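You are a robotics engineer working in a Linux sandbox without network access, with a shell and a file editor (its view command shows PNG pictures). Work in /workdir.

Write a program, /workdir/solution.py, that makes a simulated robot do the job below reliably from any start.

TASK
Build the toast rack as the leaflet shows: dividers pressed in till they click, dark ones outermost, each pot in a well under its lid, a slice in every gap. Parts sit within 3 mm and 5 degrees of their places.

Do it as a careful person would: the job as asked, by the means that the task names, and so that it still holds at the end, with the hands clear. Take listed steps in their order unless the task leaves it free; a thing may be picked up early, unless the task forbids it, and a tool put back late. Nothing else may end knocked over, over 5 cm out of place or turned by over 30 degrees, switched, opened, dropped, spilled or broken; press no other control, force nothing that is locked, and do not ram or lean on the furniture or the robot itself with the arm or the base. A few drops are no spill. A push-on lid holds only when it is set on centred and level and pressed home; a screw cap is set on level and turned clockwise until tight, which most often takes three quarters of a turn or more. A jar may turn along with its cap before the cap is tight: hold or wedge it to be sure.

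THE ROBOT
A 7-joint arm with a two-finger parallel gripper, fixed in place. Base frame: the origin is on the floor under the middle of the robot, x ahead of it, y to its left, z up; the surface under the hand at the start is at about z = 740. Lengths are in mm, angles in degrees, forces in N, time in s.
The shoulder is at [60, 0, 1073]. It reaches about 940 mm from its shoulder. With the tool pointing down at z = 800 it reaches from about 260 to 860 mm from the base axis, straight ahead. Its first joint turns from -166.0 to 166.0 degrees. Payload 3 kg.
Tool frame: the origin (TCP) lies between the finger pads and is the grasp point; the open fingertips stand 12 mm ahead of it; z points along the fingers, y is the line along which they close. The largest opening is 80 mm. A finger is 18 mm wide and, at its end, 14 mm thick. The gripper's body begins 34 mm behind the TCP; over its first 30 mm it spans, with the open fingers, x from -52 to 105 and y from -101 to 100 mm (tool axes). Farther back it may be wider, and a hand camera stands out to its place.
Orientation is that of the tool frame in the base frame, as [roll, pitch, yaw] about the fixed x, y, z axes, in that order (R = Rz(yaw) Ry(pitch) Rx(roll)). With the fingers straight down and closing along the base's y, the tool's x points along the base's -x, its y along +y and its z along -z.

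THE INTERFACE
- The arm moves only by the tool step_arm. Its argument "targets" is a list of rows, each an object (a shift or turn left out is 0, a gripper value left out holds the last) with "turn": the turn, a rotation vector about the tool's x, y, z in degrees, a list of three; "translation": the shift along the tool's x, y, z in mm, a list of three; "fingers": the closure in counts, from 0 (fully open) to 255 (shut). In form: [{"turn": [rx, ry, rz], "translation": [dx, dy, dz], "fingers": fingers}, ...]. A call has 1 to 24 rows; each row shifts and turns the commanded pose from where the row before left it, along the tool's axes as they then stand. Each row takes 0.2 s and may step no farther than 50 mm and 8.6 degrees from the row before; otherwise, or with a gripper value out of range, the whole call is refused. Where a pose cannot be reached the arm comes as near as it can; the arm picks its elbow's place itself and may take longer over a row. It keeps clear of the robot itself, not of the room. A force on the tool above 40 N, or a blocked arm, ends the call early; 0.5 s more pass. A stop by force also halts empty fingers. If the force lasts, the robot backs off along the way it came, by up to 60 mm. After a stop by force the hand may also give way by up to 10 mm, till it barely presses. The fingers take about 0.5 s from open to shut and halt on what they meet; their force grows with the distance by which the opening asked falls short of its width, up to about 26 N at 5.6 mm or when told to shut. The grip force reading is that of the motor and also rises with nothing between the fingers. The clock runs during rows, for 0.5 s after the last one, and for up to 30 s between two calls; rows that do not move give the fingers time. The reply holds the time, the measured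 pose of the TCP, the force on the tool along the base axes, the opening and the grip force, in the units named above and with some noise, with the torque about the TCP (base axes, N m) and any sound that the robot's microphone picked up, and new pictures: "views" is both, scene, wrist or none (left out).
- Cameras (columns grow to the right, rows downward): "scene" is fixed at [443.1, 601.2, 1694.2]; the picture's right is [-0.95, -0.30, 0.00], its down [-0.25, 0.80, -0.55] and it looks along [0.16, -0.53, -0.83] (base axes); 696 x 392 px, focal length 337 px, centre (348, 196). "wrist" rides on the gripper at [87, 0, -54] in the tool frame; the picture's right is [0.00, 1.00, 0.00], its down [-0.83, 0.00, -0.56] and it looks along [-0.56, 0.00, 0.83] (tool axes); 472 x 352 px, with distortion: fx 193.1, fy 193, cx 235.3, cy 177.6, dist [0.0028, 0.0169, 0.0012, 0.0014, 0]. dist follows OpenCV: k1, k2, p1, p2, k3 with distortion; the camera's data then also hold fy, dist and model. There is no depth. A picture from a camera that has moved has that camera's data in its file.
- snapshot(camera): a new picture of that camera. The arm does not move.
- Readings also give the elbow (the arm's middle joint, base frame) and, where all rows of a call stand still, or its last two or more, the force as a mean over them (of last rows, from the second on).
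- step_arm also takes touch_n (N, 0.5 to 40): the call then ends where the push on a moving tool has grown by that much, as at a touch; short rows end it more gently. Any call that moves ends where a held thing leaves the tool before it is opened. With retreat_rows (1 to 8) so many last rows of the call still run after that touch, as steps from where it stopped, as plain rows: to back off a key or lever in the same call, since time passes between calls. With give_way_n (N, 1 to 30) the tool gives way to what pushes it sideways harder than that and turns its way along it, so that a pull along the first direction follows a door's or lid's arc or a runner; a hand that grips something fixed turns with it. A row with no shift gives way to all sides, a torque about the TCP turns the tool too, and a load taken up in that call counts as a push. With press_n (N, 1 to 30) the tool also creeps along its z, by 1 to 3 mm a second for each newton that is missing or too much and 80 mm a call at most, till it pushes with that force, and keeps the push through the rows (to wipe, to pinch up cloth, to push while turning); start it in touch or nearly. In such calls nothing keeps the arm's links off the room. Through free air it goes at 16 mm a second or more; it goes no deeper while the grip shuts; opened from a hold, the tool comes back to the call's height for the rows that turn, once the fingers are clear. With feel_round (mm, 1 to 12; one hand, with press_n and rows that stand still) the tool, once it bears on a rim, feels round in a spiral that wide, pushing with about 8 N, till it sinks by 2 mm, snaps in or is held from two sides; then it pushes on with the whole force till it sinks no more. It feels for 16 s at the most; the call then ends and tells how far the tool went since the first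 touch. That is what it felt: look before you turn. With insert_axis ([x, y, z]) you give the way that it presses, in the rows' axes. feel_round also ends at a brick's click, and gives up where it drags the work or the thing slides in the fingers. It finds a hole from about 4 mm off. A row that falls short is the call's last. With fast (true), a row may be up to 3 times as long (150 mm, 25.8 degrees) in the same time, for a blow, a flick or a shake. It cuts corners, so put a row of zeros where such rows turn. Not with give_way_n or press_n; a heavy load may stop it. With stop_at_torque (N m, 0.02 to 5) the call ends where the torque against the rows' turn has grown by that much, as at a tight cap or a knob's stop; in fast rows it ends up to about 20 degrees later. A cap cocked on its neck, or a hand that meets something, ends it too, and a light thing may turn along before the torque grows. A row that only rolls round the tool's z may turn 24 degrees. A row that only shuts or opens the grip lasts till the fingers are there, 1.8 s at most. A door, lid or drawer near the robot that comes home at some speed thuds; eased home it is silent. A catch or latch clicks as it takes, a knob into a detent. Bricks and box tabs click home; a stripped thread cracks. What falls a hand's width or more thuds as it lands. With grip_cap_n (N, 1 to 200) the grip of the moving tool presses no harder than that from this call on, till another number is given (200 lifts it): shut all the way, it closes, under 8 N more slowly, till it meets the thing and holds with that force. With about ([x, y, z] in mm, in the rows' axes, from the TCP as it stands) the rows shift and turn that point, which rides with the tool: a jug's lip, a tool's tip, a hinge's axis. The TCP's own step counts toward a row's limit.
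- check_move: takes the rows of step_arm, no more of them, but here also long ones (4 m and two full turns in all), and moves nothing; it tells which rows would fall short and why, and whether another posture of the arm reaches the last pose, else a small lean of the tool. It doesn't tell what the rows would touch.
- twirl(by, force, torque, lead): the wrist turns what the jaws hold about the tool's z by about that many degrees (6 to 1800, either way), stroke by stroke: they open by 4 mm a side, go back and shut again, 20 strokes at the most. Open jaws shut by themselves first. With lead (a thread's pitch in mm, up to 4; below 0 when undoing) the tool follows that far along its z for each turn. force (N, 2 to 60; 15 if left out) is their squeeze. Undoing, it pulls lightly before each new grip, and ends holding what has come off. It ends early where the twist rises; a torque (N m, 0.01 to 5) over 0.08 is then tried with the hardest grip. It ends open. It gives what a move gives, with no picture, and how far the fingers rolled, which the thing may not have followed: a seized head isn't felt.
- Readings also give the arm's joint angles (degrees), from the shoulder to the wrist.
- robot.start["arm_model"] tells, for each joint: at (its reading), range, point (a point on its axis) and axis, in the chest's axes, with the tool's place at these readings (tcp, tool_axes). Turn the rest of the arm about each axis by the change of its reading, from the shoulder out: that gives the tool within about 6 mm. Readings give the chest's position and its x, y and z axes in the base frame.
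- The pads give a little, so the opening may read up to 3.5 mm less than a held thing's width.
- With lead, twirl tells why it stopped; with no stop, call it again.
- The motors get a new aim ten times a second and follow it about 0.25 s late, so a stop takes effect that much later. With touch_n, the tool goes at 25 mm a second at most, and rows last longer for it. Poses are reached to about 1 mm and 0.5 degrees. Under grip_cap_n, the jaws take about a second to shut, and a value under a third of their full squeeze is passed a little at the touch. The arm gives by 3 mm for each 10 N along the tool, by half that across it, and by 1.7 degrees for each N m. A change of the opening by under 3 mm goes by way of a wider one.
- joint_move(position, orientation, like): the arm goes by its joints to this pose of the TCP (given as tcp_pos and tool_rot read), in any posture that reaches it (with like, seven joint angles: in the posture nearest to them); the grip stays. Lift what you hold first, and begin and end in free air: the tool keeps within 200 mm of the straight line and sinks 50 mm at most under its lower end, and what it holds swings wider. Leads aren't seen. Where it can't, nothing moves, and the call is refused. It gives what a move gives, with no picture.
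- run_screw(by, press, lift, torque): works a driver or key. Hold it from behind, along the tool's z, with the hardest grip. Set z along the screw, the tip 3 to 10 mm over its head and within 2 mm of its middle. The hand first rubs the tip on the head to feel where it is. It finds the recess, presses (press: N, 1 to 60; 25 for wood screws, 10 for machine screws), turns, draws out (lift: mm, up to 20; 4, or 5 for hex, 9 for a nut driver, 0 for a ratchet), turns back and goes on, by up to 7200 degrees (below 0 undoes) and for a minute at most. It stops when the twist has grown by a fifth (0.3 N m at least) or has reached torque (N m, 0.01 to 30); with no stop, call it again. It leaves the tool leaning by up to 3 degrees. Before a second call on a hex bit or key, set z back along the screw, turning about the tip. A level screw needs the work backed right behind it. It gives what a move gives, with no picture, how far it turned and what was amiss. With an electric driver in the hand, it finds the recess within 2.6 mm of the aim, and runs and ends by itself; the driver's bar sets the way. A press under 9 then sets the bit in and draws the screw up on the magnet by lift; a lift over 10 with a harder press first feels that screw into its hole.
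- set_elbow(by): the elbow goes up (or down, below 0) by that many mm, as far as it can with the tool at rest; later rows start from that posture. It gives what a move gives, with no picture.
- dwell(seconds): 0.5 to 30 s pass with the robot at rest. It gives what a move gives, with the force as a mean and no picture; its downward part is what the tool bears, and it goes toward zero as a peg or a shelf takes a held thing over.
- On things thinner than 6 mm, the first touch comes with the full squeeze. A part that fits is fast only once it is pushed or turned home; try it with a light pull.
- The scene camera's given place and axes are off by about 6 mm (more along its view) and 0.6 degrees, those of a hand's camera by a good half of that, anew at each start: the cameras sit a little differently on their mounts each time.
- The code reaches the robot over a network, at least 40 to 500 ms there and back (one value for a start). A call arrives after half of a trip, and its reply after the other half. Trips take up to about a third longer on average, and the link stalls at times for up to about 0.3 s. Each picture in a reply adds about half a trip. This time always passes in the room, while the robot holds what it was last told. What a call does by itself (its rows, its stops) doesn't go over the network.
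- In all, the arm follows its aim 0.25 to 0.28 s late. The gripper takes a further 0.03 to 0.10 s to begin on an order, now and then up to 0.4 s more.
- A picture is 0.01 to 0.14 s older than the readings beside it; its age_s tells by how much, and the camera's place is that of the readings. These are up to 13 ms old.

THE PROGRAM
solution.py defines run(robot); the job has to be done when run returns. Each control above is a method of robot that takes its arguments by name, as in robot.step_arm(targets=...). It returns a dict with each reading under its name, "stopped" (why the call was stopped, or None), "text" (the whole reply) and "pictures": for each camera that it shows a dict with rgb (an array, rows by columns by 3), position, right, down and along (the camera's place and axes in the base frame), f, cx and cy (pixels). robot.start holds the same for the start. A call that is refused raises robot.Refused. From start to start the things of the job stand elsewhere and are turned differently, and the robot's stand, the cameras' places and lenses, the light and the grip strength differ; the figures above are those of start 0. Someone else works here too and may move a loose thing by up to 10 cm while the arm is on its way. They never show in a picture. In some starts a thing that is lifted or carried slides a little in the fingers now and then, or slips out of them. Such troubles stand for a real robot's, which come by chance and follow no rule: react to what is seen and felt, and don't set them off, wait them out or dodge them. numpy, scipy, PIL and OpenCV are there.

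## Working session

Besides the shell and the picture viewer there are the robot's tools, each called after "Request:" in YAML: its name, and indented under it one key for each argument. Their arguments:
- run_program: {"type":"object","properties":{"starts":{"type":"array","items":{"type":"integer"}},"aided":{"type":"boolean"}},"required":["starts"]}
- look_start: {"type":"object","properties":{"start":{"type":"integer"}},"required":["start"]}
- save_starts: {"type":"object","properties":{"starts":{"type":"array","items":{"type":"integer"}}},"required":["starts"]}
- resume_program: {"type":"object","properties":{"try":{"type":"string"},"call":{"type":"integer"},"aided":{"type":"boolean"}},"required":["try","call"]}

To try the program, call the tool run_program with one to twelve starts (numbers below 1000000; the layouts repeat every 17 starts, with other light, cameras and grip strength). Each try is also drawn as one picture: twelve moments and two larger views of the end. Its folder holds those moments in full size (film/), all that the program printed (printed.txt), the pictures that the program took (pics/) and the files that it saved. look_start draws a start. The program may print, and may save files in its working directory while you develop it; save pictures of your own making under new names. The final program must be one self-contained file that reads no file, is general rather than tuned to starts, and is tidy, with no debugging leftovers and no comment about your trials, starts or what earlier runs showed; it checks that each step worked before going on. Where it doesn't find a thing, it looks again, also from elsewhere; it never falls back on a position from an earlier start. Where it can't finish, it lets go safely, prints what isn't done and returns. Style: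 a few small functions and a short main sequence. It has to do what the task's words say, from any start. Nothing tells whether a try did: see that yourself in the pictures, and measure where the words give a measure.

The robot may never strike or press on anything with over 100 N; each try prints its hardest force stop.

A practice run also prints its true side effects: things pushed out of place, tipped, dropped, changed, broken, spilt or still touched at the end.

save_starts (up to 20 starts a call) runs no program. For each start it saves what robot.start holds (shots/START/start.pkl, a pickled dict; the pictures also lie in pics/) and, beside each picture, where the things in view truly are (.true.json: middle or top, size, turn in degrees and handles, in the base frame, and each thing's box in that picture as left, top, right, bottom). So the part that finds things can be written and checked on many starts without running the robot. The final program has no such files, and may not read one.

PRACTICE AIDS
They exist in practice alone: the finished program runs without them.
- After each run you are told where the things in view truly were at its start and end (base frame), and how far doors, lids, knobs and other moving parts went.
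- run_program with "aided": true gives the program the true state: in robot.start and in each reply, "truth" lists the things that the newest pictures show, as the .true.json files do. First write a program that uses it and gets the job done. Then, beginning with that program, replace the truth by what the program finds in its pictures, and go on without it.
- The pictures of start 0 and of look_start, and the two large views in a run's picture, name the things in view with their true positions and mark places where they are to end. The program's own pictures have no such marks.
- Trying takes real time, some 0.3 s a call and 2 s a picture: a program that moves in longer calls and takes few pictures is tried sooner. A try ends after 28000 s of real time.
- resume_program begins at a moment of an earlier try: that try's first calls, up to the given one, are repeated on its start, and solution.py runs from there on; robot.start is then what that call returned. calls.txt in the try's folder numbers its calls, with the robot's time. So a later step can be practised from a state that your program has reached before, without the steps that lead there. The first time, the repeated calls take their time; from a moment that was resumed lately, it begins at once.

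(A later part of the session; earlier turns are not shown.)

```bash
cd /workdir/dev && cat build.sh && bash build.sh final && wc -l /workdir/solution.py && cat p_head.py p_job.py
```

```text
cd /workdir/dev; cat p_head.py p_shape.py p_kit.py p_view.py p_search.py p_arm.py p_scene.py p_look.py p_job.py > final.py
if [ "$1" = final ]; then cp final.py ../solution.py; else (cat final.py x_trace.py; echo "DROPS = ${1:-[]}; SEED = ${2:-0}; ONLY = ${3:-range(17)}"; cat x_dev.py x_quiet.py) > ../solution.py; fi; wc -l final.py
1392 final.py
1392 /workdir/solution.py
"""Builds the toast rack: light dividers, dark dividers, pots, lids, toast.

Lengths are in mm and angles in degrees; poses are 4 x 4 matrices in the base frame.
Plates (dividers, slices), their rows and the marble base share one convention:
x runs along a plate, y along the row, z up.
"""
from contextlib import suppress
from dataclasses import dataclass
from itertools import product

import cv2
import numpy as np
from scipy import ndimage
from scipy.spatial import ConvexHull
from scipy.spatial.transform import Rotation

# The kit.
TABLE_Z = 740.0
PITCH = 36.0
WELL_Y, WELL_DEPTH = 151.0, 14.0
LID_SEAT = 41.0

UP = np.array([0.0, 0.0, 1.0])
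RANDOM = np.random.default_rng(0)

# Slack of a fit, along and about x, y and z.
FREE = (20, 20, 20, 20, 20, 20)
FLAT = (20, 20, 0, 0, 0, 10)
NUDGE = (4, 4, 0, 0, 0, 2)

# Scores from which the pictures count as showing a thing.
GLIMPSED, HOLDER_SEEN, PLAIN = 0.15, 0.22, 0.85

# Close looks: the camera's heading and lean, and its distance.
THREE_SIDES = (-65, 5, 210), (0, 22, 210), (65, 5, 210)
LOW_SIDES = (-35, -20, 220), (35, -20, 220), (130, -10, 220)
ALL_ROUND = (-80, 10, 230), (0, -15, 250), (0, 30, 200), (90, 10, 230), (170, 0, 230)

REGRIP_COST = 40

# The robot.
UPPER_ARM, FOREARM, FOREARM_KINK = 326.6, 392.8, 12.1
WRIST_BEHIND_TCP, WRIST_OFFSET = 207.0, 88.0
CAMERA_IN_TOOL = np.array([87.0, 0.0, -54.0])
SIGHT_IN_TOOL = np.array([-0.45, 0.0, 0.893])
SAFE_Z = TABLE_Z + 160


class Trouble(Exception):
    """A step did not work."""


class Missing(Trouble):
    """A part is nowhere to be seen."""


# ---------------------------------------------------------------- geometry

def shift(x=0.0, y=0.0, z=0.0):
    pose = np.eye(4)
    pose[:3, 3] = x, y, z
    return pose


def turn(x=0.0, y=0.0, z=0.0):
    pose = np.eye(4)
    pose[:3, :3] = cv2.Rodrigues(np.radians([x, y, z]))[0]
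    return pose


def turn_of(pose):
    return Rotation.from_matrix(pose[:3, :3]).as_rotvec(degrees=True)


def share_of(pose, share):
    return shift(*share * pose[:3, 3]) @ turn(*share * turn_of(pose))


def between(first, second):
    """The second pose in the frame of the first."""
    return np.linalg.solve(first, second)


def carry(pose, points):
    return np.asarray(points, float) @ pose[:3, :3].T + pose[:3, 3]


def moved_to(pose, position):
    return shift(*(position - pose[:3, 3])) @ pose


def bearing(vector):
    return np.degrees(np.arctan2(vector[1], vector[0]))


def wrap(angle, low=-180.0):
    return (angle - low) % 360 + low


def unit(vectors):
    return vectors / (np.linalg.norm(vectors, axis=-1, keepdims=True) + 1e-12)


def hand_down(heading, lean=0.0):
    """Fingers down, camera facing the heading; a positive lean raises the camera."""
    return turn(z=heading) @ turn(y=180 + lean)


# ---------------------------------------------------------------- planning

def hand_costs(scene, part, tools, openings):
    """How awkward or tight each tool pose is at the part; infinite where the hand does not fit."""
    costs = (scene.arm.strain(tools) + scene.arm.strain(shift(z=55) @ tools)) / 2 + 12 * (1 + tools[..., 2, 2])
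    for margin, penalty, with_fingers in (7.5, np.inf, False), (-1.5, np.inf, True), (1.5, 3, True), (7.5, 2, True):
        ground = scene.ground(margin, part)
        for opening in set(openings):
            chosen = np.isfinite(costs) & np.equal(openings, opening)
            gaps = headroom(tools[chosen], finger_points(opening) if with_fingers else HAND_BODY, ground)
            costs[chosen] += np.where(gaps < (0.5 if with_fingers else 2.5), penalty, 0)
    return costs


def grip_costs(scene, part, poses, rolls=UPRIGHT):
    """A table over the part's poses and its grips: the tool poses and their costs."""
    grips = part.kind.grips
    tools = (poses[:, None] @ np.array([grip.pose for grip in grips]) @ rolls).reshape(-1, len(grips), 4, 4)
    return tools, hand_costs(scene, part, tools, [grip.opening for grip in grips]) + [grip.cost / 2 for grip in grips]


def free_spots(scene, part):
    """Open places on the table at three distances from the robot, each with a cost for its crowding."""
    grounds = [scene.ground(margin, part) for margin in (40, 70, 100, 130)]
    for radius in (440, 520, 600):
        ring = np.array([scene.arm.polar(scene.heading + side, radius, TABLE_Z)[:3, 3] for side in range(-70, 71, 3)])
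        crowding = sum(ground(ring) > TABLE_Z + 1 for ground in grounds) + 6 * ramp(inside(scene.table, ring), 130, 30)
        best = np.argmin(crowding + np.linalg.norm(ring - part.middle, axis=1) / 500)
        yield ring[best], crowding[best] ** 3


def resting_places(scene, part):
    """Poses in which the part may be set down for a new grip, and their costs."""
    options = list(product(free_spots(scene, part), ROUND, part.kind.rests))
    poses = np.array([shift(*spot) @ turn(z=z) @ rest @ shift(*-part.kind.shape.middle) for (spot, _), z, (rest, _) in options])
    poses[:, 2, 3] -= headroom(poses, part.kind.shape.skin, lambda _: TABLE_Z)
    return poses, np.array([REGRIP_COST + crowding + risk for (_, crowding), _, (_, risk) in options])


def plan(scene, part):
    """The first move on the cheapest way to the seat: the grip, the tool's pose and the part's goal, or None."""
    kind, leaning = part.kind, abs(part.pose[2, :3]).max() < 0.999
    rolls = np.array([0, -12, 12, -24, 24] if leaning else [0])
    spins = np.array([turn(z=z) for z in kind.spins])
    picks, taking = grip_costs(scene, part, part.pose @ spins, np.array([[[turn(x=roll)]] for roll in rolls]))
    taking += np.repeat(abs(rolls) / 2, len(spins))[:, None]
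    goals = scene.base.pose @ part.seat @ spins
    slants = [np.degrees(np.arccos(-grip.pose[2, 2])) * 0.4 if grip.width == kind.grips[0].width else np.inf for grip in kind.grips]
    placing = seating = grip_costs(scene, part, goals)[1] + slants
    if (taking.min(0) + seating.min(0)).min() > REGRIP_COST:
        rests, stops = resting_places(scene, part)
        goals, resting = np.vstack([goals, rests]), grip_costs(scene, part, rests)[1]
        for _ in range(3):
            placing = np.vstack([seating, resting + (stops + (resting + placing.min(0)).min(1))[:, None]])
    costs = taking.min(0) + placing.min(0)
    best = costs.argmin()
    if np.isfinite(costs[best]):
        return kind.grips[best], picks[taking[:, best].argmin(), best], goals[placing[:, best].argmin()]
    return None


def slides(scene, part):
    """A choice of shifts that may bring a part to where it can be gripped, each with its cost."""
    shape, skin, below = part.kind.shape, part.kind.shape.skin, scene.ground(-1.5, part)
    steps = np.array([length * turn(z=heading)[:3, 0] for heading, length in product(ROUND, (40, 70, 100, 140))])
    tracks = carry(part.pose, skin) + np.linspace(0, steps, 15)[:, :, None]
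    climbs = (below(tracks) - tracks[..., 2]).max(2).clip(0)
    ends = np.array([shift(*step) for step in steps]) @ squared(shape, part.pose)
    steps[:, 2] = -headroom(ends, skin, below)
    ends[:, 2, 3] += steps[:, 2]
    costs = (3 * (climbs.max(0) - climbs[0]) + np.linalg.norm(steps, axis=1) / 30 + 8 * (np.ptp(below(tracks[-1]), axis=1) > 1)
             + grip_costs(scene, part, ends)[1].min(1).clip(max=25) + 50 * ramp(inside(scene.table, tracks[-1]).min(1), 60, 0))
    return [(costs[i], steps[i]) for i in np.argsort(costs + RANDOM.uniform(0, 12, len(costs)))[:10]]


def contacts(scene, part, slide):
    """Ways for the shut fingers to push the part from behind or drag it from above: cost, pose, shift and which."""
    ahead, skin, tips = unit(slide * [1, 1, 0]), carry(part.pose, part.kind.shape.skin), finger_points(0)
    reach, shares = (skin - part.middle) @ ahead, np.linspace(0, 1, 8)
    hands = np.array([hand_down(heading, lean) for heading, lean in product(ROUND, (0, -15, 15, -30, 30))])
    for offset, dragging in (reach.min() - 20, False), (0, True), (reach.max() / 2, True):
        tools, stroke = shift(*part.middle + offset * ahead) @ hands, slide if dragging else slide * [1, 1, 0] + 8 * ahead
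        if dragging:
            tools[:, 2, 3] -= headroom(tools, tips, relief(part.kind.shape.at(part.pose).solids, 0))
        else:
            ground = scene.ground(1.5, part)
            tools[:, 2, 3] += 3 - np.min([headroom(shift(*share * stroke) @ tools, tips, ground) for share in shares], axis=0)
        costs = hand_costs(scene, part, np.array([shift(*share * stroke) @ tools for share in shares]), [0]).max(0)
        costs += 5 if dragging else np.where(tools[:, 2, 3] - 8 < skin[reach < reach.min() + 15, 2].max(), 0, np.inf)
        yield costs.min(), tools[costs.argmin()], stroke, dragging


# ---------------------------------------------------------------- handling

def clear_of(part, tool):
    """The tool pose drawn back, upward along the fingers' faces, until the fingertips are over the part."""
    back = unit(UP - tool[2, 1] * tool[:3, 1])
    height = ((carry(part.pose, part.kind.shape.skin) - tool[:3, 3]) @ back).max()
    return shift(*back * (height + 32)) @ tool


def pick_up(scene, part, grip, tool, wary):
    arm = scene.arm
    arm.set_fingers(grip.opening)
    travel(scene, clear_of(part, tool))
    if wary and not confirm(scene, part, [scene.picture()]):
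        raise Trouble("it is not where it was")
    arm.settle(clear_of(part, tool), 1.2)
    if not arm.move(tool, step=5, touch_n=4) and np.linalg.norm(between(tool, arm.pose)[:3, 3]) > 3:
        raise Trouble("the fingers met something on the way down")
    arm.settle(tool, 1.0)
    arm.set_fingers(0, grip_cap_n=part.kind.squeeze)
    if abs(arm.opening + 1 - grip.width) > 4.5:
        arm.set_fingers(grip.opening)
        raise Trouble("the fingers did not close on it")
    part.place, part.holder = shift(*between(arm.pose, tool)[:3, 3] * [1, 0, 1]) @ np.linalg.inv(grip.pose), arm
    part.trail, arm.held_width = (part.pose,), arm.opening


def check_hold(scene, part, view):
    """Corrects the part's place in the hand if the picture shows that it has slid. A plate's height is left to touch."""
    is_round, shape, solids = part.kind.spins is ROUND, part.kind.shape.at(part.place), scene.solids(part)
    slack = (0.3, 0.3, 5, 0.3, 3, 0.3) if is_round else (3, 0.3, 5, 0.3, 0, 0.3)
    seen = fit(shape, scene.arm.pose, [view], solids, slack)
    if part.kind is DIVIDER and scorer(shape, part.colour, [view], solids, 1)(seen[None])[0] < GLIMPSED / 2:
        raise Trouble("it has slid too far in the fingers")
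    slide = between(part.pose, seen @ part.place)
    slide = slide if is_round else shift(slide[0, 3])
    if np.linalg.norm(slide[:3, 3]) > (2.5 if is_round else 2):
        part.place = part.place @ slide


def bring(scene, part, goal):
    """Carries the part to a little over its goal; gives a picture from there."""
    travel(scene, shift(z=part.kind.depth + 18) @ goal @ np.linalg.inv(part.place), low_way)
    view = scene.picture()
    check_hold(scene, part, view)
    return view


def hold_at(arm, part, pose):
    tool = pose @ np.linalg.inv(part.place)
    arm.move(tool, step=10)
    arm.settle(tool, 0.6, part.place[:3, 3])


def enter(scene, part, seat):
    """Feels for the seat's mouth round where the pictures put it; tells whether the part went in."""
    arm, clicks = scene.arm, scene.arm.clicks
    for x, y in (0, 0), (2, 0), (-2, 0), (0, 2), (0, -2), (4, 0), (-4, 0):
        hold_at(arm, part, scene.base.pose @ seat @ shift(x, y, part.kind.depth + 3))
        if arm.lift(-7.5, step=1.5, rest=3, touch_n=12) and arm.push < 5.5 or arm.clicks > clicks:
            return True
        early = between(scene.base.pose @ seat, part.pose)[2, 3] - part.kind.depth
        part.place = part.place @ shift(z=-early * (early > 2))
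        arm.move(shift(z=4) @ arm.pose)
    return False


def lower(scene, part, seat):
    """Takes the part down from the seat's mouth, pressing dividers and lids home; tells whether it got there."""
    arm, goal = scene.arm, scene.base.pose @ seat
    home = (goal @ np.linalg.inv(part.place))[2, 3]
    if part.kind is SLICE and arm.lift(home + 9 - arm.aim[2, 3], step=5, touch_n=4):
        hold_at(arm, part, goal @ shift(z=9))
    if part.kind in (DIVIDER, LID):
        arm.relax()
        arm.lift(home - 4 - arm.aim[2, 3], step=2, rest=3, touch_n=15)
        arm.move(arm.pose)
        arm.relax()
    else:
        arm.lift(home - 8 - arm.aim[2, 3], step=1, touch_n=2.5)
        if arm.pose[2, 3] - home > 4:
            arm.relax()
            arm.lift(home - 8 - arm.aim[2, 3], step=1, touch_n=5)
    return arm.pose[2, 3] - home < part.kind.depth / 2


def insert(scene, part, seat):
    """Sets the held part into its seat; tells whether it went down far enough."""
    arm, base = scene.arm, scene.base
    view = bring(scene, part, base.pose @ seat)
    landmarks = [base] + [other for other in scene.parts if other.holder is base]
    if any(confirm(scene, thing, [view]) for thing in landmarks) and enter(scene, part, seat) and lower(scene, part, seat):
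        return True
    find_holder(scene, base, look_round(scene, base.middle))
    if arm.wound_up():
        arm.unwind()
    bring(scene, part, base.pose @ seat)
    if not enter(scene, part, seat):
        raise Trouble("it does not go in")
    return lower(scene, part, seat)


def set_down(scene, part, goal):
    bring(scene, part, goal)
    hold_at(scene.arm, part, shift(z=9) @ goal)
    scene.arm.lift(-16, step=1, touch_n=2)


def release(scene, part, opening):
    part.set_loose()
    scene.arm.set_fingers(opening)
    scene.arm.move(clear_of(part, scene.arm.aim), step=12, rest=1)


def press(scene, tool, force):
    """Brings the shut fingers down to a pose, or until they push with that force."""
    scene.arm.set_fingers(0, grip_cap_n=25)
    travel(scene, shift(z=35) @ tool)
    scene.arm.move(tool, step=2, touch_n=force)


def click_home(scene):
    """Presses the dividers in the base, the newest first, until a click has been heard for each."""
    seated = [divider for divider in scene.dividers if divider.holder is scene.base]
    for divider in reversed(seated):
        if scene.arm.clicks < len(seated):
            press(scene, divider.pose @ shift(*DIVIDER_CREST.mean(0) - 8 * UP) @ hand_down(0), 18)
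    scene.arm.clicks = len(seated)


def dislodge(scene, part):
    """Slides a part that cannot be gripped where it lies into the open."""
    arm = scene.arm
    cost, tool, slide, dragging = min(((cost + effort + RANDOM.uniform(0, 6), *contact) for cost, slide in slides(scene, part)
                                       for effort, *contact in contacts(scene, part, slide)), key=lambda option: option[0])
    if np.isinf(cost):
        raise Trouble("the hand cannot get at it")
    press(scene, shift(z=-12 * dragging) @ tool, 3)
    if dragging:
        arm.send([{}] * 6, press_n=4)
    arm.move(shift(*slide[:2]) @ arm.aim, step=3, **{"press_n" if dragging else "touch_n": 4})
    part.place, part.holder = shift(*slide) @ part.pose, None
    part.set_loose()


def advance(scene, part, wary):
    """Takes the part to its seat, or one move nearer to that."""
    move = plan(scene, part)
    if not move:
        dislodge(scene, part)
        return
    grip, tool, goal = move
    pick_up(scene, part, grip, tool, wary)
    seat = between(scene.base.pose, goal)
    if not np.allclose(seat[:3, 3], part.seat[:3, 3], atol=1):
        set_down(scene, part, goal)
        release(scene, part, grip.opening)
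        return
    deep_enough = insert(scene, part, seat)
    release(scene, part, grip.opening)
    part.place, part.holder, views = part.seat, scene.base, [scene.picture()]
    if not (deep_enough and confirm(scene, part, views, part.kind.tolerance)):
        part.set_loose()
    confirm(scene, scene.base, views)


def let_go(scene, part):
    """Ends a move that went wrong: what is still held is set down, on a free spot if the arm gets there."""
    arm = scene.arm
    with suppress(Trouble):
        if arm.held_width:
            spot, _ = min(free_spots(scene, part), key=lambda option: option[1])
            travel(scene, shift(*(spot - part.middle)[:2]) @ arm.aim, low_way)
    with suppress(Trouble):
        if arm.held_width:
            arm.lift(TABLE_Z - arm.aim[2, 3], step=5, touch_n=3)
            release(scene, part, arm.opening + 9)
    if part.holder is arm:
        part.set_loose()
    arm.rise()


def install(scene, part):
    """Works on a part until it sits in the base, looking afresh after every move and every mishap."""
    mishaps = 0
    for _ in range(24):
        try:
            if part.holder and mishaps:
                find_holder(scene, part.holder, look_round(scene, part.middle))
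            if not part.holder or mishaps > 2:
                find(scene, part)
            if part.holder is not scene.base:
                advance(scene, part, wary=mishaps % 2 == 0)
            if part.holder is scene.base:
                if part.kind is not SLICE:
                    click_home(scene)
                return
        except Missing:
            raise
        except Trouble as trouble:
            print(f"{part}: {trouble}")
            mishaps += 1
            let_go(scene, part)
    raise Trouble(f"the {part} cannot be brought to its place")


def run(robot):
    scene = Scene(Arm(robot))
    try:
        survey(scene)
        for part in scene.parts:
            install(scene, part)
    except Trouble as trouble:
        print(trouble)
    scene.arm.lift(max(0, SAFE_Z + 80 - scene.arm.aim[2, 3]))
    left = [str(part) for part in scene.parts if part.holder is not scene.base]
    print("Not in place: " + ", ".join(left) if left else "The toast rack is built.")
```

```bash
cd /workdir/dev && cat p_shape.py p_kit.py p_arm.py
```

```text
# ---------------------------------------------------------------- shapes

@dataclass
class Shape:
    """Convex solids as (corners, planes), and samples of their edges.

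    An edge sample holds a point, the tangent and the normals of the two faces that meet there.
    """
    edges: np.ndarray
    solids: list

    @property
    def points(self):
        return self.edges[:, 0, :3]

    @property
    def skin(self):
        """Enough points to tell whether the shape touches something."""
        points = np.vstack([corners for corners, _ in self.solids] + [self.points])
        return points[np.unique(points // 9, axis=0, return_index=True)[1]]

    @property
    def middle(self):
        corners = np.vstack([corners for corners, _ in self.solids])
        return (corners.min(0) + corners.max(0)) / 2

    def at(self, pose):
        back = np.linalg.inv(pose)
        return Shape(self.edges @ pose.T, [(carry(pose, c), planes @ back) for c, planes in self.solids])


def union(*shapes):
    return Shape(np.concatenate([s.edges for s in shapes]), [solid for s in shapes for solid in s.solids])


def edge_samples(start, end, first_normal, second_normal):
    count = max(1, round(np.linalg.norm(end - start) / 5))
    return [[(*(start + (end - start) * (i + 0.5) / count), 1), (*unit(end - start), 0),
             (*first_normal, 0), (*second_normal, 0)] for i in range(count)]


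def prism(outline, bottom, top):
    """The outline is convex and runs anticlockwise."""
    low, high = (np.insert(np.array(outline, float), 2, z, axis=1) for z in (bottom, top))
    sides = unit(np.cross(low - np.roll(low, 1, axis=0), UP))
    edges, planes = [], [(*UP, -top), (*-UP, bottom)]
    for i, side in enumerate(sides):
        edges += edge_samples(low[i - 1], low[i], side, -UP) + edge_samples(high[i - 1], high[i], side, UP)
        edges += edge_samples(low[i - 1], high[i - 1], sides[i - 1], side)
        planes.append((*side, -side @ low[i]))
    return Shape(np.array(edges), [(np.vstack([low, high]), np.array(planes))])


def mouth(outline, z):
    """The rim of a hole in a level face."""
    rim = np.insert(np.array(outline, float), 2, z, axis=1)
    return Shape(np.array([e for i in range(len(rim)) for e in edge_samples(rim[i - 1], rim[i], UP, UP)]), [])


def unseen(shape):
    return Shape(shape.edges[:0], shape.solids)


def oblong(width, length, x=0.0, y=0.0):
    return [(x + i * width / 2, y + j * length / 2) for i, j in ((-1, -1), (1, -1), (1, 1), (-1, 1))]


def arc(radius, x=0.0, y=0.0, angles=range(0, 360, 12)):
    return [(x + radius * np.cos(a), y + radius * np.sin(a)) for a in np.radians(angles)]


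def plate(foot, width, height, thickness, front_radius, back_radius):
    """An upright plate whose two top corners are rounded."""
    back = arc(back_radius, width / 2 - back_radius, height - back_radius, range(0, 91, 15))
    front = arc(front_radius, front_radius - width / 2, height - front_radius, range(90, 181, 30))
    return prism([(foot / 2, 0), *back, *front, (-foot / 2, 0)], -thickness / 2, thickness / 2).at(turn(x=90))


def places(count):
    return PITCH * (np.arange(count) - (count - 1) / 2)


def lattice(*axes):
    return np.stack(np.meshgrid(*axes), -1).reshape(-1, len(axes))


# ---------------------------------------------------------------- the kit

@dataclass
class Grip:
    """A tool pose in the frame of a part."""
    pose: np.ndarray
    width: float
    opening: float
    cost: float


@dataclass(eq=False)
class Kind:
    name: str
    shape: Shape
    depth: float = 0  # how far it enters its seat
    tolerance: float = 4.5  # how far off its seat it may look
    clear: float = 0.7  # the score from which it counts as found
    squeeze: float = 25
    spins: tuple = (0,)  # turns about z that leave it the same
    falls: tuple = ()  # attitudes in which it may be found
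    rests: tuple = ()  # attitudes in which it may be set down for a new grip, each with its cost
    grips: tuple = ()

    def add_grips(self, width, opening, axes, points):
        """Grips from all round the y of the axes, at points given as x, y, z and cost."""
        skin = self.shape.skin
        for (*point, cost), heading, lean in product(points, (0, 180), range(-180, 180, 10)):
            pose = shift(*point) @ axes @ hand_down(heading, lean)
            if carry(np.linalg.inv(pose), skin)[:, 2].min() > -31:
                self.grips += (Grip(pose, width, opening, cost),)


ROUND, UPRIGHT = tuple(range(0, 360, 15)), np.eye(4)

BASE = Kind("base", union(prism(oblong(120, 374), -26, 0), *(mouth(oblong(50, 8, y=y), 0) for y in places(7)),
                          *(mouth(arc(25.3, y=y), 0) for y in (-WELL_Y, WELL_Y))))
COMB = Kind("comb", union(prism(oblong(210, 260, x=-54.5), -24, -14), prism(oblong(90, 256), -14, 0)))
BOARD = Kind("board", union(prism(oblong(139, 250), -12, 0), *(prism(oblong(117, 17, y=y), 0, 23.5) for y in places(7))))
LEAFLET = Kind("leaflet", prism(oblong(4, 420, x=2), 0, 322).at(turn(y=35)))

DIVIDER = Kind("divider", union(plate(83, 83, 61.5, 11.5, 14, 29.5), prism(oblong(49, 7.5), -12, 0)),
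               depth=12, clear=0.5, squeeze=200, falls=(UPRIGHT, *[turn(x=90), turn(x=-90)] * 3),
               rests=((turn(x=90), 0), (turn(x=-90), 0), (turn(y=-90), 10), (turn(y=90), 16)))
DIVIDER.add_grips(11.5, 22, UPRIGHT, [(0, 0, 50, 0), (-5, 0, 63, 8), (-25, 0, 48, 8), (22, 0, 43, 8),
                                      (-30, 0, 25, 12), (30, 0, 25, 12), (-42, 0, 20, 15), (42, 0, 20, 15), (0, 0, 8, 12)])
DIVIDER.add_grips(73.5, 80, turn(x=90), [(-6, y, 24.75, abs(y) / 3) for y in (0, -5, 5, -8, 8, -10.2, 10.2, -13, 13)])
DIVIDER_CREST = lattice(range(-20, 11, 5), [0], [61.5])

SLICE = Kind("slice", plate(99, 104, 105, 14.5, 16, 16), depth=62, tolerance=2.2, clear=0.5, squeeze=20, spins=(0, 180),
             falls=(UPRIGHT, turn(x=90)), rests=((UPRIGHT, 0), (turn(y=-90), 10), (turn(y=90), 10)))
SLICE.add_grips(15.5, 23, UPRIGHT, [(0, 0, 95, 0), (0, 0, 99, 3), (0, 0, 104, 8), (-38, 0, 88, 10), (38, 0, 88, 10),
                                    (-42, 0, 50, 14), (42, 0, 50, 14)])

POT = Kind("pot", union(prism(arc(23.8), 0, 48), mouth(arc(20.7), 48)), depth=WELL_DEPTH, spins=ROUND,
           falls=(UPRIGHT, turn(y=90)), rests=((UPRIGHT, 0), (turn(y=90), 10), (turn(y=-90), 10)))
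POT.add_grips(48, 68, UPRIGHT, [(0, 0, 45, 0), (0, 0, 36, 4), (0, 0, 24, 5), (0, 0, 10, 5), (8, 0, 36, 7), (8, 0, 20, 7)])
POT.add_grips(48, 56, UPRIGHT, [(0, 0, 45, 5), (0, 0, 36, 9), (8, 0, 36, 12)])
POT.add_grips(48, 62, turn(x=90), [(20, 0, 24, 10)])

LID = Kind("lid", union(prism(arc(24.8), 7.5, 10.5), prism(arc(8, angles=range(0, 360, 30)), 14.5, 27.5),
                        unseen(prism(arc(19), 0, 7.5))), depth=7, spins=ROUND,
           falls=(UPRIGHT, UPRIGHT, turn(y=137), turn(y=180)),
           rests=((UPRIGHT, 0), (turn(y=25), 3), (turn(y=50), 8), (turn(y=137), 5)))
LID.add_grips(15.5, 36, UPRIGHT, [(0, 0, 27.5, 0)])
LID.grips = tuple(grip for grip in LID.grips if grip.pose[2, 2] < 0.1)
LID.add_grips(49.6, 64, UPRIGHT, [(0, 0, 9, 15), (7, 0, 9, 17), (0, 0, 3, 17)])


# ---------------------------------------------------------------- the arm

HAND_BODY = np.vstack([lattice([-20, 0, 20], np.linspace(-66, 66, 8), [-34]),
                       lattice(np.linspace(-52, 48, 6), np.linspace(-101, 101, 11), [-42]),
                       lattice([-52, 0, 48], np.linspace(-101, 101, 7), [-80]),
                       lattice([68, 85, 103], [-30, -10, 10, 30], [-54]), lattice([120], [-30, 0, 30], [-80]),
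                       np.insert(arc(70), 2, -115, axis=1)[::2], np.insert(arc(80), 2, -200, axis=1)[::2]])


def finger_points(opening):
    return np.vstack([lattice([-9, 0, 9], side * (opening / 2 + np.linspace(0, thickness, 3)), [z])
                      for side in (-1, 1) for z, thickness in ((12, 14), (-8, 14.5), (-13, 22), (-22, 24))])


class Arm:
    """Moves the tool through absolute poses and keeps the last readings."""

    def __init__(self, robot):
        self.robot, self.state = robot, robot.start
        self.shoulder = np.add(robot.start["chest position"], robot.start["arm_model"]["point"][0])
        self.aim, self.held_width, self.clicks = self.pose, 0, 0

    @property
    def pose(self):
        pose = shift(*self.state["tcp_pos"])
        pose[:3, :3] = Rotation.from_euler("xyz", self.state["tool_rot"], degrees=True).as_matrix()
        return pose

    @property
    def opening(self):
        return self.state["gripper_width"]

    @property
    def push(self):
        return self.state.get("mean force", self.state["wrist_force"])[2]

    def polar(self, heading, radius, height):
        return shift(*self.shoulder[:2], height) @ turn(z=heading) @ shift(radius)

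    def heading(self, point):
        return bearing(point - self.shoulder)

    def posture(self, poses):
        """With the elbow up: the wrist's distance from the shoulder, its bend and the hand's twist."""
        x, y, z = np.einsum("...ij,...i->j...", poses[..., :3, :3], self.shoulder - poses[..., :3, 3])
        out, along = np.hypot(x, y) - WRIST_OFFSET, -z - WRIST_BEHIND_TCP
        span = np.hypot(out, along)
        corner = np.arccos(np.clip((FOREARM ** 2 + span ** 2 - UPPER_ARM ** 2) / (2 * FOREARM * span), -1, 1))
        return span, np.degrees(np.arctan2(out, along) - corner) - FOREARM_KINK, wrap(bearing((x, y)), -135)

    def strain(self, poses):
        """How awkward each tool pose is for the arm; infinite where it is out of reach."""
        span, bend, twist = self.posture(poses)
        sideways = (poses[..., :3, 2] * unit(np.cross(poses[..., :3, 3] - self.shoulder, UP))).sum(-1)
        cost = (abs(twist) / 40 + 10 * sideways ** 2 + 4 * ramp(bend, 12, -24) + 4 * ramp(abs(span - 490), 170, 220)
                + 4 * ramp(abs(twist - 45), 135, 153))
        reached = (span > 235) & (span < 706) & (bend > -24) & (abs(twist - 45) < 153) & (poses[..., 2, 2] < -0.15)
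        return np.where(reached, cost, np.inf)

    def within_reach(self, pose):
        """Draws a pose in or pushes it out until the wrist is at a workable distance from the shoulder."""
        outward = unit((pose[:3, 3] - self.shoulder) * [1, 1, 0])
        for _ in range(2):
            span = self.posture(pose)[0]
            pose = shift(*outward * (np.clip(span, 228, 712) - span)) @ pose
        return pose

    def path(self, start, goal, step):
        """Poses along the straight way, turning the way round that the wrist can."""
        a, b = start[:3, 3], goal[:3, 3]
        spin = self.posture(goal)[2] - self.posture(start)[2] + wrap(self.heading(b) - self.heading(a))
        tilt = turn_of(between(start, turn(z=-spin) @ goal))
        count = int(max(np.linalg.norm(b - a) / step, (abs(spin) + np.linalg.norm(tilt)) / 8)) + 1
        return [self.within_reach(moved_to(turn(z=t * spin) @ start @ turn(*t * tilt), a + t * (b - a)))
                for t in np.arange(1, count + 1) / count]

    def note(self, reply):
        self.state = reply
        sounds = " ".join(line for line in reply["text"].splitlines() if line.startswith("heard"))
        self.clicks += sounds.count("snap") - sounds.count("pop")
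        if self.opening < self.held_width - 5:
            self.aim, self.held_width = self.pose, 0
            raise Trouble("it slipped out of the fingers")

    def send(self, rows, **options):
        """Runs the rows; tells whether they all ran in full."""
        self.note(self.robot.step_arm(targets=rows, **options))
        done = not self.state["stopped"] and "out of reach" not in self.state["text"]
        if not done or "give_way_n" in options or "press_n" in options:
            self.aim = self.pose
        return done

    def move(self, *goals, step=42, rest=0, **options):
        rows = []
        for goal in goals:
            for pose in self.path(self.aim, goal, step):
                change = between(self.aim, pose)
                change[:3, 3] /= max(1, np.linalg.norm(change[:3, 3]) / 49)
                rows.append({"translation": change[:3, 3].tolist(), "turn": turn_of(change).tolist()})
                self.aim = self.aim @ change
        rows += [{}] * rest
        return all(self.send(rows[i:i + 24], **options) for i in range(0, len(rows), 24))

    def lift(self, height, **options):
        return self.move(shift(z=height) @ self.aim, **options)

    def rise(self):
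        if self.aim[2, 3] < SAFE_Z - 20:
            self.lift(SAFE_Z - self.aim[2, 3], step=25)

    def settle(self, goal, tolerance, point=(0, 0, 0)):
        """Corrects the aim until a point that rides with the tool is over its goal."""
        for _ in range(6):
            error = carry(goal, point) - carry(self.pose, point)
            tilt = turn_of(between(self.pose, goal))
            if np.hypot(*error[:2]) < tolerance and abs(error[2]) < 1.2 and abs(tilt).max() < 0.7 or self.push > 5:
                break
            drift = between(self.aim, self.pose)
            self.aim = self.aim @ share_of(drift, 0.5 if np.linalg.norm(drift[:3, 3]) < 4 else 1.0)
            self.move(goal, step=10)

    def wound_up(self):
        return abs(self.state["joint angles"][2]) > 35 or abs(self.state["joint angles"][4]) > 70

    def unwind(self):
        """Goes to a high, middling place and there takes the posture with the elbow up."""
        heading = self.heading(self.pose[:3, 3])
        home = self.polar(heading, 540, TABLE_Z + 340)[:3, 3]
        self.move(shift(z=max(0, TABLE_Z + 260 - self.aim[2, 3])) @ self.aim, moved_to(self.aim, home))
        try:
            self.note(self.robot.joint_move(position=home.tolist(), orientation=[180, 0, wrap(heading + 180)],
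                                            like=[heading, 5, 0, 110, 0, 25, 0]))
        except self.robot.Refused as refusal:
            raise Trouble(f"the arm cannot change its posture: {refusal}") from None
        self.aim = self.pose

    def relax(self):
        self.send([{}] * 5, give_way_n=1)

    def set_fingers(self, opening, **options):
        self.held_width = 0
        if abs(opening - self.opening) > 1:
            self.send([{"fingers": round(255 * (1 - min(opening, 80) / 80))}, {}, {}], **options)
```

```bash
cd /workdir/dev && cat p_scene.py p_look.py; cat ev2.py
```

```text
# ---------------------------------------------------------------- the scene

@dataclass(eq=False)
class Thing:
    """Its place is in the frame of its holder (a board, the base or the arm), its seat in that of the base."""
    kind: Kind
    colour: str
    place: np.ndarray = None
    holder: object = None
    seat: np.ndarray = None
    trail: tuple = ()  # where the fingers took it and where it left them

    def __str__(self):
        return f"{self.colour} {self.kind.name}"

    @property
    def known(self):
        return self.place is not None and getattr(self.holder, "known", True)

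    @property
    def pose(self):
        return self.holder.pose @ self.place if self.holder else self.place

    @property
    def middle(self):
        return carry(self.pose, self.kind.shape.middle)

    def set_loose(self):
        self.place, self.holder, self.trail = self.pose, None, (*self.trail[:1], self.pose)


class Scene:
    """What is known of the camera, the table and the things on it."""

    def __init__(self, arm):
        pictures = arm.state["pictures"]
        self.arm, self.white, self.table = arm, np.ones(3, np.float32), None
        self.mount = between(arm.pose, camera_pose(pictures["wrist"]))
        self.overview = View(pictures["scene"], camera_pose(pictures["scene"]), arm.pose, arm.opening, None)
        self.overview.white = brightest_white([self.overview])
        eye, sight = self.overview.eye, self.overview.pose[:3, 2]
        self.heading = arm.heading(eye + sight * (TABLE_Z - eye[2]) / sight[2])
        self.base, self.leaflet = Thing(BASE, "white"), Thing(LEAFLET, "white")
        self.comb, self.board = Thing(COMB, "divider"), Thing(BOARD, "toast")
        self.dividers = [Thing(DIVIDER, "light", shift(y=y), self.comb) for y in places(7)]
        self.slices = [Thing(SLICE, "toast", shift(y=y), self.board) for y in places(6)]
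        self.pots = [Thing(POT, colour, seat=shift(0, y, -WELL_DEPTH)) for colour, y in (("jam", WELL_Y), ("honey", -WELL_Y))]
        self.lids = [Thing(LID, pot.colour, seat=pot.seat @ shift(z=LID_SEAT)) for pot in self.pots]

    @property
    def parts(self):
        """In the leaflet's order."""
        return self.dividers + self.pots + self.lids + self.slices

    def solids(self, *left_out):
        return [solid for thing in [self.base, self.leaflet, self.comb, self.board] + self.parts
                if thing.known and thing not in left_out and thing.holder not in left_out
                for solid in thing.kind.shape.at(thing.pose).solids]

    def ground(self, margin, *left_out):
        return relief(self.solids(self.arm, *left_out), margin)

    def load_of(self, holder):
        return [part.kind.shape.at(part.place) for part in self.parts if part.holder is holder]

    def shape_of(self, thing):
        """A row is told by the parts in it, the base by its own edges."""
        return union(thing.kind.shape, *(unseen(load) if thing is self.base else load for load in self.load_of(thing)))

    def hand_points(self):
        return np.vstack([HAND_BODY, finger_points(self.arm.opening), *(load.skin for load in self.load_of(self.arm))])

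    def on_table(self, points):
        if self.table is None:
            return near(self.arm.polar(self.heading, 500, 0)[:3, 3], 650)(points)
        return inside(self.table, points) > 0

    def picture(self):
        picture = self.arm.robot.snapshot(camera="wrist")["pictures"]["wrist"]
        return View(picture, self.arm.pose @ self.mount, self.arm.pose, self.arm.opening, self.white)


# ---------------------------------------------------------------- getting about

def skimming(poses, points, ground, lowest):
    """Sets the poses to the heights at which the points just clear the things, or else to the lowest allowed."""
    poses = np.array(poses)
    needed = poses[:, 2, 3] + 18 - headroom(poses, points, ground)
    poses[:, 2, 3] = np.maximum(ndimage.maximum_filter1d(needed, 3), lowest)
    return poses


def high_way(scene, goal):
    arm = scene.arm
    start, end = (shift(z=max(0, SAFE_Z - pose[2, 3])) @ pose for pose in (arm.aim, goal))
    poses = np.array([start] + arm.path(start, end, 40))
    return skimming(poses, scene.hand_points(), scene.ground(15), poses[:, 2, 3])


def low_way(scene, goal):
    """A way for a held part that keeps it near the table: round other things rather than over them."""
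    arm, points, ground = scene.arm, scene.hand_points(), scene.ground(12)
    part = next(part for part in scene.parts if part.holder is arm)
    aside, skin, ways = unit(np.cross(goal[:3, 3] - arm.aim[:3, 3], UP)), part.kind.shape.skin, []
    for out, into, bow in product((0, -1, 1), (0, -1, 1), (0, -70, 70, -140, 140)):
        first = shift(*out * (np.ptp(skin[:, 0]) + 27) * part.pose[:2, 0]) @ arm.aim
        last = shift(*into * (np.ptp(skin[:, 0]) / 2 + 77) * scene.base.pose[:2, 0]) @ goal
        across = arm.path(first, last, 25 - abs(bow) / 20)
        across = [shift(*aside * bow * np.sin(np.pi * i / len(across))) @ pose for i, pose in enumerate(across, 1)]
        way = skimming([arm.aim] + arm.path(arm.aim, first, 25) + across + arm.path(last, goal, 25), points, ground, 0)
        height = headroom(way @ part.place, skin, lambda _: TABLE_Z)
        brink = ramp(inside(scene.table, way[:, :3, 3]), 120, 0)
        ways.append(((1 + (height / 40) ** 2 + 20 * brink + np.minimum(arm.strain(way), 500) / 10).sum(), way))
    return min(ways, key=lambda way: way[0])[1]


def travel(scene, goal, way=high_way):
    arm = scene.arm
    for again in (False, True):
        if again or arm.wound_up() and not arm.held_width:
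            arm.unwind()
        if arm.move(*way(scene, goal), goal, rest=1):
            return
        if "force" in str(arm.state["stopped"]):
            break
    raise Trouble("the way was not free")


# ---------------------------------------------------------------- looking

def look(scene, target, heading, lean, distance):
    """A picture of the target, from as near to the wished direction as the arm can come."""
    changes = lattice(range(-90, 91, 10), np.arange(-35, 36, 5) - lean, (0, 40, 80, 120))
    poses = np.array([shift(*target) @ hand_down(heading + h, lean + l) @ shift(*-CAMERA_IN_TOOL - (distance + d) * SIGHT_IN_TOOL)
                      for h, l, d in changes])
    free = (headroom(poses, scene.hand_points(), scene.ground(15)) > 18) & (poses[:, 2, 3] > SAFE_Z - 15)
    costs = np.where(free, abs(changes) @ [0.1, 0.2, 0.03] + scene.arm.strain(poses) / 2, np.inf)
    if np.isinf(costs.min()):
        return []
    travel(scene, poses[costs.argmin()])
    return [scene.picture()]


def look_round(scene, target, sides=THREE_SIDES):
    scene.arm.rise()
    if not scene.arm.held_width:
        scene.arm.set_fingers(80)
    heading = scene.arm.heading(target) + RANDOM.uniform(-12, 12)
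    return [view for side, *rest in sides for view in look(scene, target, heading + side, *rest)] or [scene.picture()]


def sweep(scene, number):
    """Pictures of the whole table; each number takes them from other places."""
    radius, height, lean, offset = ((570, 350, 14, 0), (690, 300, 14, 12), (480, 330, 26, -8))[number % 3]
    views = []
    for side in (-60, -30, 0, 30, 60):
        travel(scene, scene.arm.polar(scene.heading + offset + side, radius, TABLE_Z + height) @ hand_down(0, lean))
        views.append(scene.picture())
    return views


def judge(scene, thing, pose, views, slack):
    """Fits the thing near a pose, with a slack along and about the room's axes; gives the score and the pose."""
    centre, solids = shift(*carry(pose, thing.kind.shape.middle)), scene.solids(thing)
    shape = scene.shape_of(thing).at(between(centre, pose))
    fitted = fit(shape, centre, views, solids, slack)
    return scorer(seen_from_above(shape), thing.colour, views, solids, 1)(fitted[None])[0], fitted @ between(centre, pose)


def confirm(scene, thing, views, tolerance=5.5):
    """Tells whether the pictures show the thing where it is thought to be, and follows the base as it creeps."""
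    score, pose = judge(scene, thing, thing.pose, views, NUDGE)
    there = score > GLIMPSED and np.linalg.norm(carry(pose, thing.kind.shape.middle) - thing.middle) < tolerance
    if there and thing is scene.base:
        thing.place = thing.place @ share_of(between(thing.pose, pose), 0.4)
    return there


def find_holder(scene, holder, views):
    """Finds the base, the comb or the toast's board, along with the parts in it."""
    shape, solids = seen_from_above(scene.shape_of(holder)), scene.solids(holder)
    floor, top = TABLE_Z - holder.kind.shape.points[:, 2].min(), 0.85 * shape.points[:, 2].max()
    slips = np.array([shift(x, y) @ turn(z=z) for x, y, z in lattice((-8, 0, 8), places(5), (0,) if holder.known else (0, 180))])
    for attempt in range(3):
        if attempt:
            views += sweep(scene, attempt)
        if holder.known:
            guesses = holder.pose @ np.vstack([[UPRIGHT], jitter([50, 50, 0, 0, 0, 15], 8000)])
        else:
            guesses = spun(likely_spots(holder.colour, views, floor + top, 140, 12000, scene.on_table), [shift(z=-top)])
        pose = search(shape, holder.colour, guesses, views, solids, FLAT)[1]
        score, pose = search(shape, holder.colour, pose @ slips, views, solids, FLAT)
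        if score > HOLDER_SEEN:
            holder.place = pose
            return
    raise Trouble(f"the {holder} is not to be seen")


def doubter(scene, part, views):
    """A function that marks down poses that are sunk in, afloat, far astray or on a pot that shows open."""
    skin, middle, solids = part.kind.shape.skin, part.kind.shape.middle, scene.solids(part)
    below, beside = relief(solids, -3), relief(solids, 3)
    mouths = [near(pot.middle, 18) for pot in scene.pots
              if pot is not part and pot.known and hollowness(pot.pose, views) > 0.15]

    def doubt(poses):
        height = headroom(poses, skin, lambda _: TABLE_Z)
        in_a_hole = part.kind.depth * ramp(poses[:, 2, 2], 0.88, 0.94)
        off_ground = np.max([-height, -headroom(poses, skin, below) - in_a_hole, headroom(poses, skin, beside)], axis=0)
        middles = poses[:, :3] @ np.append(middle, 1)
        astray = 0.3 * ~scene.on_table(middles) + sum(mouth(middles) for mouth in mouths)
        if part.trail:
            distance = np.min([np.linalg.norm(middles - carry(pose, middle), axis=1) for pose in part.trail], axis=0)
            as_left = ramp((poses * part.trail[-1])[:, :3, :3].sum((1, 2)), 2.6, 2.8)
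            astray += np.interp(distance, (30, 100, 180, 350), (-0.1, 0, 0, 0.15)) - 0.06 * as_left
        return 0.5 * ramp(off_ground, 2, 27) + 0.2 * ramp(height, 30, 50) + astray

    return doubt


def spot(scene, part, views, prior):
    """The likeliest pose of a part that may lie any way up, and its score."""
    shape, skin, solids = part.kind.shape, part.kind.shape.skin, scene.solids(part)
    below, doubt = relief(solids, -3), doubter(scene, part, views)
    tilts = [*jitter([0, 0, 0, 18, 18, 0], 50), *[UPRIGHT] * 50]
    attitudes = [tilt @ fall @ shift(*-shape.middle) for fall in part.kind.falls for tilt in tilts]
    count = 6000 if part.kind.spins is ROUND else 30000
    guesses = spun(likely_spots(part.colour, views, TABLE_Z + 22, np.ptp(skin[:, 0]), count, prior), attitudes)
    guesses[:, 2, 3] -= headroom(guesses, skin, below)
    pose = search(shape, part.colour, guesses, views, solids, FREE, doubt)[1]
    twins = [pose @ shift(*shape.middle) @ turn(y=y) @ turn(z=z) @ shift(*-shape.middle) for y in ROUND for z in (0, 180)]
    twins += [part.pose, *part.trail] * 4 if part.known else []
    score, pose = search(shape, part.colour, np.array(twins), views, solids, FREE, doubt)
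    if part.kind is POT:
        pose = max(pose, pose @ shift(z=48) @ turn(y=180), key=lambda pot: hollowness(pot, views))
    return score, levelled(shape, pose, below)


def examine(scene, part, views):
    """Places the part as close pictures of its supposed place show it; gives the score."""
    kind, seat = part.kind, scene.base.pose @ part.seat
    score, pose = spot(scene, part, views, near(part.middle, 110))
    seat_score, at_seat = judge(scene, part, seat, views, FREE)
    seat_score -= doubter(scene, part, views)(at_seat[None])[0]
    off = np.linalg.norm(carry(at_seat, kind.shape.middle) - carry(seat, kind.shape.middle))
    if seat_score > max(score - 0.15, 0.6 * kind.clear) and at_seat[2, 2] > np.cos(np.radians(5)) and off < 5.5:
        part.place, part.holder = (part.seat, scene.base) if off < kind.tolerance else (at_seat, None)
        return 1.0
    part.place, part.holder = pose, None
    return score


def find(scene, part):
    """Looks where the part was last known, then wherever else something like it shows, until it shows clearly."""
    views, tried, best = [], [], (0, None)
    for attempt in range(6):
        tried.append(near(part.middle, 50))
        close = []
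        for sides in THREE_SIDES, LOW_SIDES:
            close += look_round(scene, np.append(part.middle[:2], TABLE_Z + 1.3 * part.kind.shape.middle[2]), sides)
            score = examine(scene, part, close)
            if not GLIMPSED < score < PLAIN:
                break
        best = max(best, (score, part.place), key=lambda found: found[0])
        if best[0] > part.kind.clear - 0.03 * attempt:
            part.place = best[1]
            return
        views += close + (sweep(scene, attempt // 2) if attempt % 2 else [])
        part.place = spot(scene, part, views, lambda cells: scene.on_table(cells) * (1 - np.max([t(cells) for t in tried], 0)))[1]
    raise Missing(f"the {part} is not to be seen")


# ---------------------------------------------------------------- the survey

def calibrate_on_base(scene, views):
    """Finds the camera's true mount and its white from the marble, and the base's exact place."""
    base = scene.base
    pose, correction = calibrate(BASE.shape, base.pose, views, [])
    scene.mount = scene.mount @ correction
    base.place = min(pose, pose @ turn(z=180), key=lambda p: abs(scene.arm.posture(p @ hand_down(0))[2] - 15))
    marble = carry(pose, lattice((-50, -40, 40, 50), range(-170, 171, 10), [0]))
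    scene.white[:] = np.percentile(colours_at(marble, views), 75, axis=0)


def find_row(scene, row, views):
    """Finds the comb or the toast's board and checks it from close by; gives the close pictures."""
    shape = scene.shape_of(row)
    for attempt in range(1, 4):
        row.place = None
        find_holder(scene, row, views)
        tops = carry(row.pose, lattice([0], (-70, 0, 70), [shape.points[:, 2].max()]))
        close = [view for top in tops for view in look(scene, top, scene.arm.heading(row.pose[:3, 3]), 15, 200)] or views
        twins = row.pose @ np.array([shift(x) @ turn(z=z) for x in (-8, -4, 0, 4, 8) for z in (0, 180)])
        score, pose = search(seen_from_above(shape), row.colour, twins, close, scene.solids(row), FLAT)
        if score > HOLDER_SEEN + 0.05 * (3 - attempt):
            row.place = fit(shape, pose, close, scene.solids(row), FLAT, (5, 3, 2, 2))
            return close
        views += close + sweep(scene, attempt)
    raise Trouble(f"the {row} is not to be seen")


def assign_seats(scene):
    """Dark dividers go outermost. Parts nearest to the base go first, to the seats farthest from them."""
    base = scene.base
    for row in scene.dividers, scene.slices:
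        row.sort(key=lambda part: (part.colour == "dark", np.linalg.norm(part.middle - base.middle)))
    for group, offsets in (scene.dividers[:5], places(5)), (scene.dividers[5:], places(7)[::6]), (scene.slices, places(6)):
        nearest_first = sorted(offsets, key=lambda y: np.linalg.norm(carry(base.pose, [0, y, 0]) - group[0].middle))
        for part, y in zip(group, reversed(nearest_first)):
            part.seat = shift(y=y)


def survey(scene):
    scene.arm.set_fingers(80)
    views = sweep(scene, 0)
    scene.white[:] = brightest_white(views)
    find_holder(scene, scene.base, views)
    of_base = look_round(scene, scene.base.pose[:3, 3], ALL_ROUND)
    calibrate_on_base(scene, views + of_base)
    scene.table = table_outline(views, scene.base.middle)
    guesses = scene.arm.polar(scene.heading, 820, TABLE_Z) @ jitter([100, 200, 0, 0, 0, 12], 15000)
    scene.leaflet.place = search(LEAFLET.shape, "white", guesses, views + [scene.overview] * 3, scene.solids(), FLAT)[1]
    find_row(scene, scene.board, views)
    close = find_row(scene, scene.comb, views)
    for divider in sorted(scene.dividers, key=lambda part: np.median(colours_at(carry(part.pose, DIVIDER_CREST), close)))[:2]:
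        divider.colour = "dark"
    assign_seats(scene)
    for part in scene.pots + scene.lids:
        score, part.place = spot(scene, part, views + of_base + close, scene.on_table)
        if score < part.kind.clear - 0.1:
            with suppress(Missing):
                find(scene, part)
import sys,glob,re,os
exec(open('/workdir/dev/ev.py').read().split('\nfor d in')[0])
AB={'slipped':'SLIP','not where':'!moved','met something':'!met','did not close':'!close','does not go':'!nogo','cannot get':'!noget','not free':'!way','too far':'!slid','posture':'!post'}
for d in sorted(x for a in sys.argv[1].split(',') for x in glob.glob(f'/workdir/runs/{a}*')):
    T=open(d+'/out.txt').read().splitlines(); print('==',os.path.basename(d),T[-1][:32],final(d).split(' x[')[0],open(d+'/trace.txt').read().count('passed its limit'),'stops')
    C={}; cur=None; k=0
    for l in T[:-1]:
        m=re.search(r'#(\d+) (\w+) (\w+) (\w+) (\S+)',l); t=None
        if m:
            n,f,v=m[1],m[2],m[5]
            if f=='examine': t=f"E{n}({v[:4]},t{re.search(r'tilt (.d*[0-9]*)',l)[1]},z{re.search(r'(.[0-9]+). *] views',l)[1].strip()})"
            if f=='plan' and v!='None': t='G'+re.search(r' w (\d+)',l)[1]
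            if f=='dislodge': t='D'+('' if l.strip().endswith(('None','s')) and 'None' in l else '*')
            if f=='insert': t='in' if v=='True' else '!shallow'
            if f=='enter' and v!='True': t='!enter'
            if f=='find_holder' and int(l.split()[0])>100: t='H'+m[4][:4]
        elif 'FORCED' in l: t='DROP'
        elif ' press ' not in l and not l.endswith('forced'): t=next((b for a,b in AB.items() if a in l),l[:80])
        if t:
            C.setdefault(k,[]).append(t)
            if t=='in': C[k].insert(0,m[3][0]+m[4][:3]); k+=1
    for c in C.values():
        if any(x[0] in 'DS!H' for x in c[1:]) or len(c)>5 or c[-1]!='in':
            c=[x for x,y in zip(c,c[1:]+['']) if not (x[0]=='E' and y[:1]=='E' and float(re.search(r'\((.*?),',x)[1])>.5)]; print('  ',' '.join(c)[:int(sys.argv[2]) if len(sys.argv)>2 else 420])
```

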